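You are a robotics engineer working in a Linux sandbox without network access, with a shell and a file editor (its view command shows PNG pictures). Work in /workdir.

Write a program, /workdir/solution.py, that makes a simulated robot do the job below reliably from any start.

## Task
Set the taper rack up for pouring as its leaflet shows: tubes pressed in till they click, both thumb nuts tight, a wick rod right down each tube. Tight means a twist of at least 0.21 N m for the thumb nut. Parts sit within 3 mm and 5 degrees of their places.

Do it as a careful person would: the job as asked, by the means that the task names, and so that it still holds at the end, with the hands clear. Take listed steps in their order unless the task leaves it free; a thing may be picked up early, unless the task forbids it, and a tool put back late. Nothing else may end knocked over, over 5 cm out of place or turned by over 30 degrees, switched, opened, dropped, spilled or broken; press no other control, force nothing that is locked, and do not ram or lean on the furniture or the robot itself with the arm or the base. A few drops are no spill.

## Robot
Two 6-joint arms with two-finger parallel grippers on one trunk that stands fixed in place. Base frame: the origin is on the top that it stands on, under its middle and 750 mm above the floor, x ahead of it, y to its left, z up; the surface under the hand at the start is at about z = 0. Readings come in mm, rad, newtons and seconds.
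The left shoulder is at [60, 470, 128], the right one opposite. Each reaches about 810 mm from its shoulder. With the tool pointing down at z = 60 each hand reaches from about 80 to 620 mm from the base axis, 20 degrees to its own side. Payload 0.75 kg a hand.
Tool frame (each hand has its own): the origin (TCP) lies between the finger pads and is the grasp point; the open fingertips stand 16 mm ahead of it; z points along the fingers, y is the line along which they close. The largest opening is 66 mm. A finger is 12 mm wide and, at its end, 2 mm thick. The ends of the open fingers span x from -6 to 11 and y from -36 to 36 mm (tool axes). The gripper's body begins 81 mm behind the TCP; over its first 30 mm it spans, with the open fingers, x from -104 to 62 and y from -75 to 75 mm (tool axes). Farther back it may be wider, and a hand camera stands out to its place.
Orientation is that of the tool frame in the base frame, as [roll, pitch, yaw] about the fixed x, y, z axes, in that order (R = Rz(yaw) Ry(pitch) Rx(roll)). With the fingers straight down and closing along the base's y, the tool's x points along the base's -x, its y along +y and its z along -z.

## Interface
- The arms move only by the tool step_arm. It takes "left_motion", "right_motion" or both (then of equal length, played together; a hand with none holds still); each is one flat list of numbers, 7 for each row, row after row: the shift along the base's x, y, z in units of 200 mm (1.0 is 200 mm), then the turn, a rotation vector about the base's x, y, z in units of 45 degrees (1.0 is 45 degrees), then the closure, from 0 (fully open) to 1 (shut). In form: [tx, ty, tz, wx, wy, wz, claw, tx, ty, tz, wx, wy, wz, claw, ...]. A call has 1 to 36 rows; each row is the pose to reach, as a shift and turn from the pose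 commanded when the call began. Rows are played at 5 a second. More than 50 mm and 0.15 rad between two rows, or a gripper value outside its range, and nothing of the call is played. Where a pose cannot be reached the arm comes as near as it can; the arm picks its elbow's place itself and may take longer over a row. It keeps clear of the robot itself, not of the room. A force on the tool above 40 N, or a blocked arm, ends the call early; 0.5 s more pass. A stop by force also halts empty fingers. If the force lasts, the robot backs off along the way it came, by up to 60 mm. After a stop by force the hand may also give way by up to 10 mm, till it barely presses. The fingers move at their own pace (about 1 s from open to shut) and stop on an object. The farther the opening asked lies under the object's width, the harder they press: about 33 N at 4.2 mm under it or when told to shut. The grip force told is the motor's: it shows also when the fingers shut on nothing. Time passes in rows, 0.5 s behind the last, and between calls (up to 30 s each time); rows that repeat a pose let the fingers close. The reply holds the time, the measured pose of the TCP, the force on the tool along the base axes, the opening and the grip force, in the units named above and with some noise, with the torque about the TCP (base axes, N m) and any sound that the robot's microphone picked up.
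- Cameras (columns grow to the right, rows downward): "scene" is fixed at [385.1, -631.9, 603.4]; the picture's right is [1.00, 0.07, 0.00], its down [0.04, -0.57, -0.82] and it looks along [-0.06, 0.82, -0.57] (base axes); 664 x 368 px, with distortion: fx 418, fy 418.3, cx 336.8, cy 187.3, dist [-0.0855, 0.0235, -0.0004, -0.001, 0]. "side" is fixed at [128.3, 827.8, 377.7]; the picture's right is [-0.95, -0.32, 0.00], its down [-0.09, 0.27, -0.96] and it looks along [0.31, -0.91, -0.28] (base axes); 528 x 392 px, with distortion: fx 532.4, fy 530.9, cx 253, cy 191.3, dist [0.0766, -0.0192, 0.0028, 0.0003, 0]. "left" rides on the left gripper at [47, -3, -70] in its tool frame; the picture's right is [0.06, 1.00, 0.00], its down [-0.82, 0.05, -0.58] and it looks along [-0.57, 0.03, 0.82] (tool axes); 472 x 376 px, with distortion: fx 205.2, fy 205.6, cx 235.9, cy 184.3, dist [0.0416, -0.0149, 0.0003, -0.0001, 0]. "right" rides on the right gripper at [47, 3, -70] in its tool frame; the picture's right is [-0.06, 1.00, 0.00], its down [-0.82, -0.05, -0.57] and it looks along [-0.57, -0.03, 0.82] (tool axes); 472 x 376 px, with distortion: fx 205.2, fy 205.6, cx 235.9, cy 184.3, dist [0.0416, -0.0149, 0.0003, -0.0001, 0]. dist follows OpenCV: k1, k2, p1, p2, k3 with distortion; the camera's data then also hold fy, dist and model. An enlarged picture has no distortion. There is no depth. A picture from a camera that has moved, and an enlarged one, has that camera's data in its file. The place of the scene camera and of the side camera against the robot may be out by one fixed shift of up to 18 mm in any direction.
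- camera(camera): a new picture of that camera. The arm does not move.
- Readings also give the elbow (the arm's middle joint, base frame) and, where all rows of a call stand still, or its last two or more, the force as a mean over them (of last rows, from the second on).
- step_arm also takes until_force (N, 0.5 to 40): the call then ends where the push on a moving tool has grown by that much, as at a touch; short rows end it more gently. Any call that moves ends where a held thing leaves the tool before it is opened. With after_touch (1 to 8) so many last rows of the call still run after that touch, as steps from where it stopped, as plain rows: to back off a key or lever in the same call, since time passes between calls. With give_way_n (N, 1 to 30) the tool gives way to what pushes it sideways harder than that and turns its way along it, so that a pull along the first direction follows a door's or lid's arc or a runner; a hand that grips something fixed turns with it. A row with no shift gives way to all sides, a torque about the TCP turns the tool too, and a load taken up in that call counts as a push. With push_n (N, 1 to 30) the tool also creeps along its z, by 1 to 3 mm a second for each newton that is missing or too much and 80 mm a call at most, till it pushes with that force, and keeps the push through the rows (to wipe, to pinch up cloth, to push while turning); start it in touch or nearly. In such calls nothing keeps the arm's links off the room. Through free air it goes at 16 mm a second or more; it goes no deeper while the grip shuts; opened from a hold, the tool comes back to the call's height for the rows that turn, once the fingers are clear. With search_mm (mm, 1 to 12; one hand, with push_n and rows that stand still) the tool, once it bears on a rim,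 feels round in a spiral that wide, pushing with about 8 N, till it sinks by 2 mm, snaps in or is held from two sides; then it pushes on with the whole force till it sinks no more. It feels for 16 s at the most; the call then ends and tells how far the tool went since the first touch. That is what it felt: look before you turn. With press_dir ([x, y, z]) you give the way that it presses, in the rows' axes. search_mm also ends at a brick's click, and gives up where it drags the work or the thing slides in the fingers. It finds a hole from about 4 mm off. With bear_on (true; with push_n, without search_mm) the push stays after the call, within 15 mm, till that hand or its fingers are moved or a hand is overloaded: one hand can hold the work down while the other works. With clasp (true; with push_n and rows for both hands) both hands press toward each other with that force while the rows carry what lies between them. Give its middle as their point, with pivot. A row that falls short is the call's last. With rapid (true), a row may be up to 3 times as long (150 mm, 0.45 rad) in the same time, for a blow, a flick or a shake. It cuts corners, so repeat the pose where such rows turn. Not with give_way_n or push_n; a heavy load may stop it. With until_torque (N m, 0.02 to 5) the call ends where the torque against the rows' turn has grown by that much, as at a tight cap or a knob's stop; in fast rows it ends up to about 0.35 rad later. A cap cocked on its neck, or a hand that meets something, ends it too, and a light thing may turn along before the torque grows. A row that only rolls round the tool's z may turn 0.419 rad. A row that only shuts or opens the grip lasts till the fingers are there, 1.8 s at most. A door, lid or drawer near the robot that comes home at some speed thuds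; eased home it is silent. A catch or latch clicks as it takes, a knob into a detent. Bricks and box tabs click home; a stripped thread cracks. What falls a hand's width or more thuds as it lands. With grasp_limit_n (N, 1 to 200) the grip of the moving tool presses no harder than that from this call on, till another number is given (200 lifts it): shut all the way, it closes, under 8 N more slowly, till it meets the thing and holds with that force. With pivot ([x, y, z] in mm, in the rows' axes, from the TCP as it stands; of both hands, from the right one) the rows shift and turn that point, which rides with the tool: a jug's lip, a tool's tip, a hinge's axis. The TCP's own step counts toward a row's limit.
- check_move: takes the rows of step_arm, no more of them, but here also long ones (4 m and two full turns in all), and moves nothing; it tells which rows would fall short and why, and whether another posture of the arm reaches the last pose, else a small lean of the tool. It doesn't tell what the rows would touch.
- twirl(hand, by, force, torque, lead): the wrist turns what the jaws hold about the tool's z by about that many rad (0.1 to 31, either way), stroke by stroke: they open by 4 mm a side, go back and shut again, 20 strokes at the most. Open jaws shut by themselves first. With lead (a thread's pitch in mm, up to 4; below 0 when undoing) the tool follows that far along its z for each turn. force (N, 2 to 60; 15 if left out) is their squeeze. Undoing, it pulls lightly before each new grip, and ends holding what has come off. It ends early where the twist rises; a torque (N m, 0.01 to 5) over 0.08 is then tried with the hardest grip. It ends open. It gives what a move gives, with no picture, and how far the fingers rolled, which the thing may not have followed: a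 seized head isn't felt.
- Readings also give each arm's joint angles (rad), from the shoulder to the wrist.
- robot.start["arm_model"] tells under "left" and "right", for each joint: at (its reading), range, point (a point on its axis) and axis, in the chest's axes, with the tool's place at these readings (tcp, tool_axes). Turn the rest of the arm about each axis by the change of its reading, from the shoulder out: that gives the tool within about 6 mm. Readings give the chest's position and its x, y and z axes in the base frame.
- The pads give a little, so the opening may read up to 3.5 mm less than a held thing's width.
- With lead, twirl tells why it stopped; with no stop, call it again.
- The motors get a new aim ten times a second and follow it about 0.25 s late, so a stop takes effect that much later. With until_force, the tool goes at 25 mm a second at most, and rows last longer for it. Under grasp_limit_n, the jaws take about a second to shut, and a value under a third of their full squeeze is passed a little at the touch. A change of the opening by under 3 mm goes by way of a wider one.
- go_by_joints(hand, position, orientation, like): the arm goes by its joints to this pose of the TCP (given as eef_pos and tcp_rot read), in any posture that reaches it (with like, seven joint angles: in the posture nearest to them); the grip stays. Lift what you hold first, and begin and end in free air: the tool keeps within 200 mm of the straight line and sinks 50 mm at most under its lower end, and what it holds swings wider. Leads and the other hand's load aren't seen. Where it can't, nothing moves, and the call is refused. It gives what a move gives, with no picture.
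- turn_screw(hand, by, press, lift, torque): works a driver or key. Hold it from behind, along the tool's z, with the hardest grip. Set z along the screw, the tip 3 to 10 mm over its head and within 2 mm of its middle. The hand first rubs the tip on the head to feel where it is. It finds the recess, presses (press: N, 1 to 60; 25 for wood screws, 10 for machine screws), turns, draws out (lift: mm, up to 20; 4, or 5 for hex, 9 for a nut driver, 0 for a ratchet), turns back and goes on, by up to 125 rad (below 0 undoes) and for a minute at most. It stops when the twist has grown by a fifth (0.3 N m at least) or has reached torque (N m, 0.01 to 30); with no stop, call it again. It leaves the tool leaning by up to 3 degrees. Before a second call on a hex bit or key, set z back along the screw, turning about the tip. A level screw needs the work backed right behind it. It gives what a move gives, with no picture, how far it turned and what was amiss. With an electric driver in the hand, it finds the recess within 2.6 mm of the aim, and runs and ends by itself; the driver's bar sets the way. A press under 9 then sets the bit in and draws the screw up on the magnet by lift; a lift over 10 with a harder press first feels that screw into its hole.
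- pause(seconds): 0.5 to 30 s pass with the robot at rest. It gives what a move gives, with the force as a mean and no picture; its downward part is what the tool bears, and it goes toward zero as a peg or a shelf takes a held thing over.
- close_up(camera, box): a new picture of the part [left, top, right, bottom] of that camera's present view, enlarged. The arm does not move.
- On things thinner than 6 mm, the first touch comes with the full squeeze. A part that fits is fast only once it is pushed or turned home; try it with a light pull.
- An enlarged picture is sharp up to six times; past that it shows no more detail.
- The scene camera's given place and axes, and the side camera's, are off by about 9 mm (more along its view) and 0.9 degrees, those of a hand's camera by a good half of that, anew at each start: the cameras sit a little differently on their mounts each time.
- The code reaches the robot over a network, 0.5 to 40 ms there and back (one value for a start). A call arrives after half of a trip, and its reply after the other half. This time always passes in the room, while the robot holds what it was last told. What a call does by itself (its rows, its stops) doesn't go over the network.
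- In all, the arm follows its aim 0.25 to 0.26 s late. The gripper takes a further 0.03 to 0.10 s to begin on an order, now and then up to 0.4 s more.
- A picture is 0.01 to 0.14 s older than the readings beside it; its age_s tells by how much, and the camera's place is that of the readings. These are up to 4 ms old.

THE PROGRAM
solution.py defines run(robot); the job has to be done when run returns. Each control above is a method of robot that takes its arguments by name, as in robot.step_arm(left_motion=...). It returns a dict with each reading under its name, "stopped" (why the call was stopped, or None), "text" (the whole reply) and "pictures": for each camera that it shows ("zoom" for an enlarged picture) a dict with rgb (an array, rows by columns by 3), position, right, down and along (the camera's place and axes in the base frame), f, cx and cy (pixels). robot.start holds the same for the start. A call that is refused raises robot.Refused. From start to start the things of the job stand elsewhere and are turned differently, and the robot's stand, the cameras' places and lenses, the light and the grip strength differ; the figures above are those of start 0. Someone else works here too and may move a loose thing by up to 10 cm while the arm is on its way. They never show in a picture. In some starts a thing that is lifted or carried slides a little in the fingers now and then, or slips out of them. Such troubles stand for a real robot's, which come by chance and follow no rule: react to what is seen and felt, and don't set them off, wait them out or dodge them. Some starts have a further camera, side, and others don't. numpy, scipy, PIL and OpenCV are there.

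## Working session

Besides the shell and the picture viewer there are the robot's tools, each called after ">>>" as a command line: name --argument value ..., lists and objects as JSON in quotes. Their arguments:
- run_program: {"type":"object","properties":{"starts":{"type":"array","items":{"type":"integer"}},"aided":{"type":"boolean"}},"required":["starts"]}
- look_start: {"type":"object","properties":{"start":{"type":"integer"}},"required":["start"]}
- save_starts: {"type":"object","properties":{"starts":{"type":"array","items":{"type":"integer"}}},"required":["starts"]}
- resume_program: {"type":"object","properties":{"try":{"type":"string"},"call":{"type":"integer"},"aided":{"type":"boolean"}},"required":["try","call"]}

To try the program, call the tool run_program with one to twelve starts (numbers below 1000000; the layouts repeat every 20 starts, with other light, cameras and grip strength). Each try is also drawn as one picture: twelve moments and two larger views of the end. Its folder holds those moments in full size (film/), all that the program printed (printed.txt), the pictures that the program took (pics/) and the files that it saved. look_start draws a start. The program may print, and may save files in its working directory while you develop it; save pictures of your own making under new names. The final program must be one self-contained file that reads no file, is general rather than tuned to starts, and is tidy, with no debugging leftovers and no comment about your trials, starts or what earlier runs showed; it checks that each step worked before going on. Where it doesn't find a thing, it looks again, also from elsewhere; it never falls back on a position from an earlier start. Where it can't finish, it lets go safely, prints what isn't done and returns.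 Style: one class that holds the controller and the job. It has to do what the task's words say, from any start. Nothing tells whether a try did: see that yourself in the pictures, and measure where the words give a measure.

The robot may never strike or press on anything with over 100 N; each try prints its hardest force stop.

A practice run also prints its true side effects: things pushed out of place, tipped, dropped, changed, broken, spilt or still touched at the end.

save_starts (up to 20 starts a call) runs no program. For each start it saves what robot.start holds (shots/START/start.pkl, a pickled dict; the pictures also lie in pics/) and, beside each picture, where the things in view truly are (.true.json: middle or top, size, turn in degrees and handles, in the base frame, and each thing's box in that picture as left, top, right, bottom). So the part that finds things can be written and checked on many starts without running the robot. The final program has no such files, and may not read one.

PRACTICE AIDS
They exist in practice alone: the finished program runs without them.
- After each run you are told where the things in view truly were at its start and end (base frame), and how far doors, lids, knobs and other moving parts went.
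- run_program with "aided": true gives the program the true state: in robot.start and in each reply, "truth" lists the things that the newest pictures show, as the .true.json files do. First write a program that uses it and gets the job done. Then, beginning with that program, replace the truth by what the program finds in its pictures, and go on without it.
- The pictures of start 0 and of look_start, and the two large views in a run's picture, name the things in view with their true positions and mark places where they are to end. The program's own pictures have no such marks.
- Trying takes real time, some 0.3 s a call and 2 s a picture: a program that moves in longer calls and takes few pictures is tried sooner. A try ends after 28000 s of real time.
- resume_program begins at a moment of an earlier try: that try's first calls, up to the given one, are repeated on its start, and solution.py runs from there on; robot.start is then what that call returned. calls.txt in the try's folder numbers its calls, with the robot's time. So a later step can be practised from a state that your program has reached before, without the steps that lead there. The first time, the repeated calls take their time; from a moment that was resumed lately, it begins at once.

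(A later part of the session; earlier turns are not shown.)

```bash
cd /workdir && ls && wc -l src/*.py && cat build.sh p1.py x_a.py
```

```text
E_rack.pkl
E_rods.pkl
E_trough.pkl
E_tubes.pkl
__pycache__
base0.py
build.sh
ck.py
ck_data.py
dev.py
e1.py
f2.py
fing.pkl
geo.py
heldrods.pkl
ims.pkl
k2.py
kin.py
last.py
lay.py
lib.py
m3.py
meas.py
mont.py
ns.py
ns2.py
old
p1.py
p10.py
p11.py
p12.py
p13.py
p14.py
p15.py
p16.py
p17.py
p18.py
p19.py
p2.py
p20.py
p21.py
p22.py
p23.py
p24.py
p3.py
p4.py
p5.py
p6.py
p7.py
p8.py
p9.py
pics
rd.sh
reach.py
reg.py
replay.py
runs
shots
show.py
solution.py
src
start0
summ.py
t1.py
t10.py
t11.py
t12.py
t13.py
t14.py
t15.py
t16.py
t17.py
t2.py
t3.py
t4.py
t5.py
t6.py
t7.py
t8.py
t9.py
tw.py
v1.py
v2.py
v3.py
v4.py
v5.py
v6.py
v7.py
v8.py
v9.py
vis.py
w1.py
w2.py
w3.py
w4.py
w5.py
w6.py
w7.py
w8.py
w9.py
x_a.py
x_drop.py
x_nut.py
x_settle.py
x_tube.py
x_tw.py
   188 src/1geo.py
   217 src/2vis.py
   159 src/3shapes.py
   171 src/4find.py
   441 src/5job.py
   314 src/6steps.py
   423 src/7more.py
    48 src/7zrun.py
   102 src/8dev.py
     4 src/9run.py
  2067 total
#!/bin/bash
# usage: build.sh [experiment.py]
cd /workdir
if [ -n "$1" ]; then cat src/[1-7]*.py src/8dev.py "$@" > solution.py; else cat src/[1-7]*.py src/9run.py > solution.py; fi
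python3 -m py_compile solution.py && wc -l solution.py
import re
def sub(f,a,b):
    s=open(f).read();assert s.count(a)==1,(f,a,s.count(a));open(f,'w').write(s.replace(a,b))
def between(f,a,b,new):
    s=open(f).read();i=s.index(a);j=s.index(b,i) if b else len(s);open(f,'w').write(s[:i]+new+s[j:])
def experiment(s):
    s.run()
```

```bash
cd /workdir && cat src/1geo.py src/2vis.py src/3shapes.py
```

```text
"""Sets up the taper rack: tubes, pouring trough, thumb nuts and wick rods, by hand camera and touch."""
import itertools
from types import SimpleNamespace

import cv2
import numpy as np
from scipy.spatial.transform import Rotation

UP = np.array([0.0, 0.0, 1.0])
DEG = np.pi / 180


# Rigid poses are 4 x 4 matrices in mm; a twist is a rotation vector followed by a shift.

def turn(vector):
    return cv2.Rodrigues(np.array(vector, float))[0]


def turn_of(matrix):
    return Rotation.from_matrix(matrix).as_rotvec()


def pose(place=(0, 0, 0), axes=np.eye(3)):
    out = np.eye(4)
    out[:3, :3], out[:3, 3] = axes, place
    return out


def pose_of(place, axes):
    """A pose from a place and three rounded axis directions."""
    return pose(place, turn(turn_of(np.array(axes, float).T)))


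def flat(x, y, yaw=0.0, z=0.0):
    return pose((x, y, z), turn(UP * yaw))


def along(place, axis):
    """A pose whose z is this direction."""
    return pose(place, turn(UP * heading(axis)) @ turn([0, np.arccos(np.clip(axis[2], -1, 1)), 0]))


def inv(a):
    return pose(-a[:3, :3].T @ a[:3, 3], a[:3, :3].T)


def carry(a, points):
    return np.asarray(points, float) @ a[:3, :3].T + a[:3, 3]


def twisted(twist):
    return pose(twist[3:], turn(twist[:3]))


def twist_of(a):
    return np.r_[turn_of(a[:3, :3]), a[:3, 3]]


def apart(a, b):
    """The turn and shift, in base axes, that bring pose a to pose b."""
    return np.r_[turn_of(b[:3, :3] @ a[:3, :3].T), b[:3, 3] - a[:3, 3]]


def nudged(a, twist):
    return pose(a[:3, 3] + twist[3:], turn(twist[:3]) @ a[:3, :3])


def raised(a, height):
    return pose(UP * height) @ a


def adjoint(a):
    out = np.kron(np.eye(2), a[:3, :3])
    out[3:, :3] = np.cross(a[:3, 3], a[:3, :3].T).T
    return out


def spread(angles, shifts):
    """Covariance of a twist from standard deviations in degrees and mm."""
    return np.diag(np.r_[np.ones(3) * angles * DEG, np.ones(3) * shifts] ** 2)


def about(point, cov):
    """The covariance of a pose, from that of the same pose taken at one of its points."""
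    return adjoint(pose(point)) @ cov @ adjoint(pose(point)).T


def unit(v):
    return v / (np.linalg.norm(v, axis=-1, keepdims=True) + 1e-12)


def wrap(angle, period=2 * np.pi):
    return (angle + period / 2) % period - period / 2


def heading(v):
    return np.arctan2(v[1], v[0])


def tool_axes(azimuth, tilt=0.0):
    """Fingers down, leaning by tilt toward the azimuth, closing along a level line."""
    return turn(UP * azimuth) @ turn([0, -tilt, 0]) @ np.diag([-1.0, 1.0, -1.0])


def lean_of(held):
    """The tilt of the tool at which a part that lies like this in the fingers is upright."""
    return np.arctan2(-held[0, 2], -held[2, 2])


# The arm: its joints, and how the true joint angles differ from the read ones.

JOINTS, SHOULDER, ELBOW, WRIST, ROLL = [0, 1, 3, 4, 5, 6], 1, 2, 4, 5
FLAW_SPREAD = np.array([0.4, 1.2, 2.0, 2.5, 2.5, 1.5, 0.7, 2.0, 1.5, 1.5]) * DEG


def arm_of(start, hand):
    model, chest = start['arm_model'][hand], pose_of(start['chest position'], start['chest axes'])
    points = carry(chest, model['point'])[JOINTS]
    return SimpleNamespace(hand=hand, rest=np.array(model['at'])[JOINTS], limits=np.array(model['range'])[JOINTS],
                           points=points, shoulder=points[1], tool=chest @ pose_of(model['tcp'], model['tool_axes']),
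                           axes=unit(np.array(model['axis'])[JOINTS] @ chest[:3, :3].T))


def forward(arm, angles):
    """The tool's pose and, in columns, the turn and shift that each joint gives it."""
    link, axes, points = np.eye(4), [], []
    for point, axis, change in zip(arm.points, arm.axes, angles - arm.rest):
        axes.append(link[:3, :3] @ axis)
        points.append(carry(link, point))
        swing = turn(axis * change)
        link = link @ pose(point - swing @ point, swing)
    tool = link @ arm.tool
    return tool, np.c_[axes, np.cross(axes, tool[:3, 3] - points)].T


def flaw_effects(jacobian):
    """Joint errors per flaw: an offset for each joint, and a sag under the arm's weight for four."""
    return np.c_[np.eye(6), np.diag(jacobian[5] / 500)[:, 1:5]]


def dead_band(jacobian):
    """How far friction leaves each joint behind its command; the shoulder's grows with the arm's overhang."""
    return np.array([2.2, 0.032 * abs(jacobian[5, 1]), 6.5, 3.3, 3.5, 1.0]) * 1e-3


def solve(arm, goal, angles):
    """Joint angles for a tool pose, and by how much they miss it."""
    scale = np.array([200, 200, 200, 1, 1, 1])
    for _ in range(40):
        tool, jacobian = forward(arm, angles)
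        miss, jacobian = apart(tool, goal) * scale, jacobian * scale[:, None]
        step = np.linalg.solve(jacobian.T @ jacobian + 50 * np.eye(6), jacobian.T @ miss)
        if np.abs(step).max() < 2e-5:
            break
        angles = np.clip(angles + step * min(1, 0.4 / np.abs(step).max()), *(arm.limits + (0.1, -0.1)).T)
    return angles, np.abs(miss).max()


def stretch(arm, goal):
    """Distance from the shoulder to the wrist for a tool pose."""
    return np.linalg.norm(goal[:3, 3] - 200 * goal[:3, 2] - arm.shoulder)


def bearing(arm, point):
    return heading(point - arm.shoulder)


def reach(arm, points):
    """Level distance from the shoulder to each point."""
    return np.linalg.norm(np.asarray(points)[..., :2] - arm.shoulder[:2], axis=-1)


def leaned(arm, goal, point=(0, 0, 0), most=585):
    """The pose, leaning toward the shoulder about a point of the tool as far as the arm's length requires."""
    pivot = pose(carry(goal, point))
    axis = turn(UP * bearing(arm, pivot[:3, 3])) @ (0, -1, 0)
    for angle in np.arange(0, 60) * DEG:
        there = pivot @ pose(axes=turn(axis * angle)) @ inv(pivot) @ goal
        if stretch(arm, there) < most:
            break
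    return there


def posture(arm, goal):
    """Elbow-up joint angles for a tool pose, and by how much they miss it."""
    toward, sense = bearing(arm, goal[:3, 3] - 200 * goal[:3, 2]), np.sign(arm.axes[0, 2])
    roll = wrap(heading(goal[:3, 1]) - np.pi / 2 - toward)
    return solve(arm, goal, np.array([toward * sense, 0.2, 1.4, 0, 1.4, -roll * sense]))


# A shape is a list of edges that show in pictures and a list of solids that hide edges.

def line(a, b, step=6.0):
    a, b = np.array(a, float), np.array(b, float)
    count = max(2, int(np.linalg.norm(b - a) / step))
    return 'fixed', a + np.outer((np.arange(count) + 0.5) / count, b - a), np.tile(unit(b - a), (count, 1))


def ring(x, y, z, radius, count=24):
    angle = np.arange(count) * 2 * np.pi / count
    cos, sin = np.cos(angle), np.sin(angle)
    return 'fixed', np.c_[x + radius * cos, y + radius * sin, z + 0 * cos], np.c_[-sin, cos, 0 * cos]


def flanks(x, y, low, high, radius, step=5.0):
    count = max(2, int((high - low) / step))
    return 'flanks', np.array([x, y]), radius, low + (high - low) * (np.arange(count) + 0.5) / count


def frame(half_x, half_y, z, step=6.0):
    corners = [(half_x, half_y, z), (-half_x, half_y, z), (-half_x, -half_y, z), (half_x, -half_y, z)]
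    return [line(corners[i - 1], corners[i], step) for i in range(4)]


def slab(half_x, half_y, low, high, step=6.0):
    uprights = [line((i * half_x, j * half_y, low), (i * half_x, j * half_y, high), step)
                for i in (-1, 1) for j in (-1, 1)]
    return frame(half_x, half_y, low, step) + frame(half_x, half_y, high, step) + uprights


def box(low, high):
    return 'box', np.array(low, float), np.array(high, float)


def drum(x, y, low, high, radius):
    return 'drum', np.array([x, y, low], float), np.array([radius, radius, high], float)


def edge_points(edges, eye):
    """Points and tangents of the edges as they lie for a camera at eye, and the edge of each."""
    points, tangents = [], []
    for edge in edges:
        if edge[0] == 'fixed':
            points.append(edge[1])
            tangents.append(edge[2])
            continue
        _, middle, radius, heights = edge
        toward = eye[:2] - middle
        half = np.arccos(min(1.0, radius / (np.linalg.norm(toward) + 1e-9)))
        angle = np.repeat(heading(toward) + np.array([half, -half]), len(heights))
        points.append(np.c_[middle + radius * np.c_[np.cos(angle), np.sin(angle)], np.tile(heights, 2)])
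        tangents.append(np.outer(np.repeat([1, -1], len(heights)), UP))
    return np.vstack(points), np.vstack(tangents), np.repeat(np.arange(len(points)), [len(p) for p in points])


def hidden(points, eye, solids, grow=-0.4):
    """Which points lie behind one of the solids, seen from eye."""
    ray, out = eye - points, np.zeros(len(points), bool)
    with np.errstate(all='ignore'):
        for kind, low, high in solids:
            one, two = (low - grow - points) / ray, (high + grow - points) / ray
            enter, leave = np.minimum(one, two), np.maximum(one, two)
            if kind == 'drum':
                off, run = points[:, :2] - low[:2], ray[:, :2]
                a, b = (run * run).sum(1), (off * run).sum(1)
                root = np.sqrt(b * b - a * ((off * off).sum(1) - (high[0] + grow) ** 2))
                enter[:, :2], leave[:, :2] = ((-b - root) / a)[:, None], ((root - b) / a)[:, None]
            enter, leave = enter.max(1), leave.min(1)
            out |= (enter < leave) & (leave > 0) & (enter < 1)
    return out


# A shot is one picture with its lens data and the mask of the fingers.

def pixels(shot, points):
    depth = np.maximum(points[..., 2], 1.0)
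    x, y = points[..., 0] / depth, points[..., 1] / depth
    if 'dist' in shot:
        k1, k2, p1, p2 = (float(k) for k in shot['dist'][:4])
        square = np.minimum(x * x + y * y, 2.5)
        gain = 1 + square * (k1 + square * k2)
        x, y = (x * gain + 2 * p1 * x * y + p2 * (square + 2 * x * x),
                y * gain + 2 * p2 * x * y + p1 * (square + 2 * y * y))
    return np.stack([shot['f'] * x + shot['cx'], shot.get('fy', shot['f']) * y + shot['cy']], -1)


def in_view(shot, points, margin=4):
    spots = pixels(shot, points)
    height, width = shot['mask'].shape
    inside = (points[:, 2] > 10) & (spots > margin).all(1) & (spots < (width - 1 - margin, height - 1 - margin)).all(1)
    inside[inside] = ~shot['mask'][spots[inside, 1].astype(int), spots[inside, 0].astype(int)]
    return inside


def normals_of(shot, points, tangents):
    return unit(pixels(shot, points + 0.1 * tangents) - pixels(shot, points))[:, ::-1] * (1, -1)


def visible_edges(shape, seen, blockers=()):
    """Edge points, tangents and edge numbers of a shape at pose seen (camera axes) that nothing hides."""
    eye = inv(seen)[:3, 3]
    points, tangents, number = edge_points(shape[0], eye)
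    keep = ~hidden(points, eye, shape[1])
    for solids, where, grow in blockers:
        keep &= ~hidden(carry(inv(where) @ seen, points), inv(where)[:3, 3], solids, grow)
    return points[keep], tangents[keep], number[keep]


def nearest_edges(shot, spots, normals, span):
    """Offset along each normal to the likeliest picture edge, and that edge's contrast."""
    steps = np.arange(-np.ceil(span) - 1, np.ceil(span) + 1.1, 0.5)
    along = normals[:, ::-1] * (1, -1)
    profile = 0
    for side in (-1.2, 0, 1.2):
        at = ((spots + side * along)[:, None] + steps[None, :, None] * normals[:, None]).astype(np.float32)
        profile = profile + cv2.remap(shot['image'], at, None, cv2.INTER_CUBIC, borderMode=cv2.BORDER_REPLICATE) / 3
    slope = np.linalg.norm(profile[:, 2:] - profile[:, :-2], axis=2)
    contrast = slope[:, 1:-1] / (profile[:, 2:-2].mean(2) + 40)
    steps = steps[2:-2]
    peak = (slope[:, 1:-1] >= slope[:, 2:]) & (slope[:, 1:-1] > slope[:, :-2])
    best = (peak * contrast / (contrast + 0.1) * np.exp(-(steps / span) ** 2)).argmax(1)
    row = np.arange(len(spots))
    a, b, c = (slope[row, best + k] for k in range(3))
    offset = steps[best] + np.clip(0.25 * (a - c) / np.minimum(a - 2 * b + c, -1e-6), -0.5, 0.5)
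    return offset, (contrast * peak)[row, best]


def edge_field(shot, blur):
    """Strength of sharp picture edges in eight directions, blurred, with a border of zeros."""
    if 'field' not in shot:
        image = cv2.GaussianBlur(np.log(shot['image'] + 20), (0, 0), 0.7)
        dx, dy = cv2.Sobel(image, -1, 1, 0) / 8, cv2.Sobel(image, -1, 0, 1) / 8
        xx, xy, yy = (dx * dx).sum(2), (dx * dy).sum(2), (dy * dy).sum(2)
        across = [np.sqrt(np.abs(xx * np.cos(a) ** 2 + xy * np.sin(2 * a) + yy * np.sin(a) ** 2), dtype=np.float32)
                  for a in np.arange(8) * np.pi / 8]
        layers = np.maximum(np.stack([across[k] - across[k - 4] for k in range(8)], -1), 0)
        layers = np.maximum(layers - cv2.GaussianBlur(layers, (0, 0), 2), 0)
        shot['field'] = {0: layers / (layers + 0.015) * ~shot['mask'][..., None]}
    if blur not in shot['field']:
        soft = cv2.GaussianBlur(shot['field'][0], (0, 0), blur) * np.sqrt(blur)
        shot['field'][blur] = np.pad(soft, ((1, 1), (1, 1), (0, 0)))
    return shot['field'][blur]


def search(shape, seen, cov, shot, blockers, rng, count=1500):
    """Annealed particle search round the expected pose; returns a few good, distinct poses."""
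    points, tangents, _ = visible_edges(shape, seen, blockers)
    keep = carry(seen, points)[:, 2] > 20
    keep[keep] = (np.abs(pixels(shot, carry(seen, points[keep])) - (shot['cx'], shot['cy'])) < 320).all(1)
    if keep.sum() < 10:
        return [seen]
    keep = rng.permutation(np.nonzero(keep)[0])[:160]
    points, tangents = points[keep], tangents[keep]
    normals = normals_of(shot, carry(seen, points), tangents @ seen[:3, :3].T)
    layer = np.round(heading(normals.T) * 8 / np.pi).astype(int) % 8
    root, last = np.linalg.cholesky(cov), np.array(shot['mask'].shape[::-1]) + 1

    def merit(draws, blur):
        twists = draws @ root.T
        axes = (seen[:3, :3] @ Rotation.from_rotvec(twists[:, :3]).as_matrix()).astype(np.float32)
        moved = points.astype(np.float32) @ axes.transpose(0, 2, 1)
        moved += carry(seen, twists[:, 3:]).astype(np.float32)[:, None]
        at = np.clip((pixels(shot, moved) + 1.5).astype(int), 0, last)
        return edge_field(shot, blur)[at[..., 1], at[..., 0], layer].mean(1) - 0.002 * (draws ** 2).sum(1)

    draws = rng.normal(size=(3 * count, 6))
    for blur in (5, 5, 3, 3, 2, 2, 1, 1):
        elite = draws[np.argsort(-merit(draws, blur))[:count // 15]]
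        one, two, three = (elite[rng.integers(len(elite), size=count)] for _ in range(3))
        draws = np.vstack([elite, one + rng.uniform(0, 0.6, (count, 1)) * (two - three)
                           + rng.normal(size=(count, 6)) * 0.01 * blur])
    found = []
    for draw in draws[np.argsort(-merit(draws, 1))[:count // 10]]:
        there = seen @ twisted(root @ draw)
        spots = pixels(shot, carry(there, points))
        if len(found) < 4 and all(np.linalg.norm(spots - other, axis=1).mean() > 2 for _, other in found):
            found.append((there, spots))
    return [there for there, _ in found]


def refine(shape, seen, prior, cov, shots, blockers=(), spans=(4, 2.5, 1.5, 1.5)):
    """Fits a shape's edges to the shots. Returns its pose, the share of edges found and their information."""
    stiffness, share, information = np.linalg.inv(cov), 0.0, np.zeros((6, 6))
    for span in spans:
        points, tangents, _ = visible_edges(shape, seen, blockers)
        matches, total = [], 0
        for shot in shots:
            keep = np.nonzero(in_view(shot, carry(seen, points)))[0]
            if len(keep) == 0:
                continue
            there, slack = carry(seen, points[keep]), np.sqrt(shot['zoom'])
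            spots, normals = pixels(shot, there), normals_of(shot, there, tangents[keep] @ seen[:3, :3].T)
            offset, contrast = nearest_edges(shot, spots, normals, span * slack)
            good = contrast > 0.02
            total += len(keep)
            matches.append((shot, points[keep][good], (spots + offset[:, None] * normals)[good],
                            normals[good] / slack, contrast[good] / (contrast[good] + 0.04)))
        if sum(len(match[1]) for match in matches) < 12:
            return seen, 0.0, np.zeros((6, 6))
        for _ in range(3):
            rows, misses = [], []
            for shot, own, goal, normals, _ in matches:
                there = carry(seen, own)
                spots = pixels(shot, there)
                slope = np.stack([((pixels(shot, there + 0.01 * axis) - spots) * normals).sum(1) * 100
                                  for axis in seen[:3, :3].T], 1)
                rows.append(np.c_[np.cross(own, slope), slope])
                misses.append(((goal - spots) * normals).sum(1))
            rows, misses = np.vstack(rows), np.concatenate(misses)
            weight = np.concatenate([match[4] for match in matches]) / (1 + (misses / (0.45 * span)) ** 2) ** 2
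            information = (rows.T * weight) @ rows
            pull = (rows.T * weight) @ misses - stiffness @ twist_of(inv(prior) @ seen)
            seen = seen @ twisted(np.linalg.solve(information + stiffness, pull))
        share = np.exp(-(misses / 0.8) ** 2).sum() / total
    return seen, share, information


# The parts, each in its own frame: z up, from the table for things that stand, from the top for tubes and rods.

HOLES, POSTS, SLOTS = (-60, -20, 20, 60), (-115, 115), ((-28, -28), (-28, 28), (28, 28), (28, -28))
BASE_TOP, SHOULDER_TOP, TUBE_TOP, STUD_TOP = 20.0, 98.0, 105.2, 118.0
PLATE_TOP, ROD_TOP, TUBE_LENGTH, ROD_LENGTH, PITCH = 106.0, 138.0, 96.0, 126.0, 1.25


def finger_shape(gap):
    edges = []
    for side in (-1, 1):
        outer, near, far = np.array([[8.28, gap / 2 + 1.61, 16], [8.28, gap / 2, 16], [-1.65, gap / 2, 16]])
        corners = np.array([outer + (7.8, 18, -40), outer, near, far, far + (-23.7, 6.6, -65)]) * (1, side, 1)
        edges += [line(corners[0], corners[1], 2), line(corners[2], corners[3], 1.5), line(corners[3], corners[4], 2.5)]
    return edges, []


def finger_mask(shot, mount, gap):
    hull = np.array([[8.3, 1.6, 16], [8.3, 0, 16], [-1.7, 0, 16], [-27, 7, -55], [18, 26, -35], [24, 40, -45],
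                     [10, 70, -70], [-27, 50, -80], [-27, 7, -80]]) + (0, gap / 2, 0)
    mask, lens = np.zeros(shot['rgb'].shape[:2], np.uint8), {key: shot[key] for key in ('f', 'cx', 'cy')}
    for side in (-1, 1):
        corners = carry(inv(mount), hull * (1, side, 1))
        corners[:, 2] = np.maximum(corners[:, 2], 5)
        cv2.fillConvexPoly(mask, cv2.convexHull(np.round(pixels(lens, corners)).astype(np.int32)), 1)
    return cv2.dilate(mask, np.ones((7, 7))) > 0


def rack_shape():
    edges = frame(135, 30, 2) + frame(134.8, 29.9, 19.6) + [ring(x, 0, 19.85, 8.05) for x in HOLES]
    solids = [box((-134.3, -29.3, 2), (134.3, 29.3, 19.6))]
    for x in POSTS:
        edges += [flanks(x, 0, 24, 96, 7.9), ring(x, 0, 19.9, 7.9, 16), ring(x, 0, 97.8, 7.9),
                  flanks(x, 0, 100, 116, 3.9, 3), ring(x, 0, STUD_TOP, 2.9, 12)]
        solids += [drum(x, 0, BASE_TOP, 97.8, 7.9), drum(x, 0, SHOULDER_TOP, 116.5, 3.9)]
    return edges, solids


def stud_shape():
    return [flanks(0, 0, -11, -2, 3.9, 1.5), ring(0, 0, 0, 2.9)], [drum(0, 0, -12, -1.5, 3.9)]


def trough_shape():
    def rim(half_x, half_y, z):
        return ([line((i * half_x, -20, z), (i * half_x, 20, z)) for i in (-1, 1)]
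                + [line((-72, j * half_y, z), (72, j * half_y, z)) for j in (-1, 1)])

    edges = frame(130, 24.8, 0) + rim(78.7, 24.8, 19.6) + rim(76.3, 22.35, 19.6) + rim(76.3, 22.35, 7.6)
    edges += rim(78.7, 24.8, 7.6)[:2] + [ring(x, 0, 7.6, 12) for x in HOLES] + [ring(x, 0, 7.6, 4.8) for x in POSTS]
    solids = [box((-130, -24.8, 0), (130, 24.8, 7.6))]
    for i in (-1, 1):
        edges += [line((i * 130, -24.8, 7.6), (i * 130, 24.8, 7.6))]
        edges += [line((i * 130, j * 24.8, 7.6), (i * 80, j * 24.8, 7.6)) for j in (-1, 1)]
        solids += [box((-78.7, i * 23.6 - 1.25, 0), (78.7, i * 23.6 + 1.25, 19.6)),
                   box((i * 77.5 - 1.25, -24.8, 0), (i * 77.5 + 1.25, 24.8, 19.6))]
    return edges, solids


def block_shape(height):
    return slab(50, 50, 0, height, 4), [box((-50, -50, 0), (50, 50, height))]


def tube_shape():
    edges = [flanks(0, 0, -84, -2, 10.95, 4), ring(0, 0, 0, 8.5), ring(0, 0, -0.5, 10.8), ring(0, 0, -85, 10.9),
             flanks(0, 0, -94, -86, 7.3, 2), ring(0, 0, -TUBE_LENGTH, 5.5, 16)]
    return edges, [drum(0, 0, -85, 0, 10.95), drum(0, 0, -TUBE_LENGTH, -85, 6.5)]


def rod_shape():
    edges = [flanks(0, 0, -16, -2, 5.9, 1.5), ring(0, 0, 0, 4.5), ring(0, 0, -1.7, 5.9), ring(0, 0, -17.6, 5.9),
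             flanks(0, 0, -36, -19, 1.5, 3), flanks(0, 0, -123, -56, 1.5, 5)]
    return edges, [drum(0, 0, -17.6, -1.7, 5.9), drum(0, 0, -48, -37, 7), drum(0, 0, -ROD_LENGTH, -18, 1.5)]


def nut_shape():
    head = [ring(0, 0, 16, 13.05, 36), ring(0, 0, 16, 4.3), flanks(0, 0, 6, 15, 13.7, 2), ring(0, 0, 5.8, 13.9, 36)]
    collar = [ring(0, 0, 5, 13.1, 36), ring(0, 0, 4.3, 9.1), flanks(0, 0, 0, 4.3, 9.1, 2), ring(0, 0, 0, 9.1)]
    solids = [drum(0, 0, 5.8, 15.3, 13.6), drum(0, 0, 5, 5.8, 13.1), drum(0, 0, 0, 5, 9.1)]
    return head + collar + [ring(0, 0, 0, 5.2)], solids


def round_part(name, shape, width, profile, skin, holds, **more):
    """profile: (z, radius) from the part's top to its tip; skin: (y, z) of spots that show its colour;
    holds: heights at which it can be gripped, the usual one first."""
    return SimpleNamespace(name=name, shape=shape, width=width, profile=np.array(profile, float), holds=holds,
                           tip=UP * profile[-1][0], middle=UP * (profile[0][0] + profile[-1][0]) / 2,
                           skin=np.array([(0, side * y, z) for y, z in skin for side in (-1, 1)], float), **more)


# For tubes and rods also: the height of the top when let go in the rack, the room needed above that, the arm's
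# longest stretch there, the tool's tilts and side turn in degrees, and the jaws' opening in the block and the rack.
TUBE = round_part('tube', tube_shape(), 22, [(0, 11), (-85, 11), (-86, 7), (-TUBE_LENGTH, 6)],
                  [(5, -45), (5, -15), (5, -75)], (-15, -26, -42, -58, -74),
                  level=TUBE_TOP, headroom=30, most=580, tilts=range(0, 56, 5), span=90, gaps=(40, 30))
ROD = round_part('rod', rod_shape(), 12, [(0, 6), (-50, 6), (-ROD_LENGTH, 1.5)],
                 [(2, -9), (2, -4), (2, -14), (3, -40), (3, -45)], (-9,),
                 level=163.0, headroom=65, most=610, tilts=range(15, 56, 5), span=40, gaps=(26, 26))
NUT = round_part('nut', nut_shape(), 27.8, [(16, 13.7), (5.6, 13.7), (4.4, 9), (0, 9)], [(9, 10), (12, 7), (12, 15), (7.5, 1)], (10.3,))
TROUGH = SimpleNamespace(name='trough', shape=trough_shape(), width=49.6, tip=0 * UP)


def underside(part, where):
    """The height of a round part's lowest point."""
    return (carry(where, part.profile[:, :1] * UP)[:, 2] - part.profile[:, 1] * np.hypot(*where[:2, 2])).min()


def joined(shape, part, place, with_edges=True):
    """A shape with a part added at a place."""
    place = np.array(place, float)
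    edges = [(edge[0], edge[1] + place, edge[2]) if edge[0] == 'fixed'
             else (edge[0], edge[1] + place[:2], edge[2], edge[3] + place[2]) for edge in part[0] if with_edges]
    solids = [(kind, low + place, high + (place if kind == 'box' else UP * place)) for kind, low, high in part[1]]
    return shape[0] + edges, shape[1] + solids


def surface(solids):
    """Points on the solids, dense enough to test the hand against."""
    points = []
    for kind, low, high in solids:
        if kind == 'drum':
            points += [ring(*low[:2], z, high[0], 12)[1] for z in np.arange(high[2], low[2], -12)]
        else:
            x, y = np.meshgrid(*(np.linspace(a, b, int((b - a) / 8) + 2) for a, b in zip(low[:2], high[:2])))
            points.append(np.c_[x.ravel(), y.ravel(), np.full(x.size, high[2])])
    return np.vstack(points)


def robot_surface(arms):
    """Points on the robot's mast, which leans back, and on the feet of its arms."""
    mast = [drum(-10, 0, 40, 70, 60)] + [drum(8 - 0.3 * z, 0, z - 1, z, 45) for z in range(90, 400, 25)]
    return surface(mast + [drum(*arm.shoulder[:2], z - 1, z, 100 if z < 20 else 60) for arm in arms for z in range(12, 140, 25)])


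def on_leaflet(spots):
    """Points of the leaning leaflet, from their place (to the left, up) on its sheet; the origin is amid its foot."""
    return np.asarray(spots) @ np.array([[0, 1, 0], [0.454, 0, 0.891]])


def clearance(tool, gap, points):
    """Least distance from the gripper at this pose to the points; below zero where one lies inside it."""
    x, y, z = carry(inv(tool), points).T
    back, y = 16 - z, np.abs(y)
    finger = [np.maximum(x - 9 - 0.2 * back, -0.94 * (x + 3 + 0.37 * back)),
              np.maximum(0.9 * (y - gap / 2 - 2 - 0.5 * back), gap / 2 - y), np.maximum(-back, back - 97)]
    body = [np.abs(x + 21) - 83, y - 75, z + 81]
    camera = [np.abs(x - 52) - 22, y - 25, z + 56]
    sides = np.array([finger, body, camera])
    return (np.linalg.norm(np.maximum(sides, 0), axis=1) + np.minimum(sides.max(1), 0)).min(initial=99)


def hand_corners(tool):
    """The corners of the gripper's body and of its camera."""
    return carry(tool, [(-104, -75, -81), (-104, 75, -81), (62, -75, -81), (62, 75, -81), (74, 0, -56)])


def footprint_gap(thing, where, points):
    """Level distance from a thing's outline to each point."""
    return np.linalg.norm(np.maximum(np.abs(carry(inv(where), points)[:, :2]) - thing.size[:2], 0), axis=1)
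```

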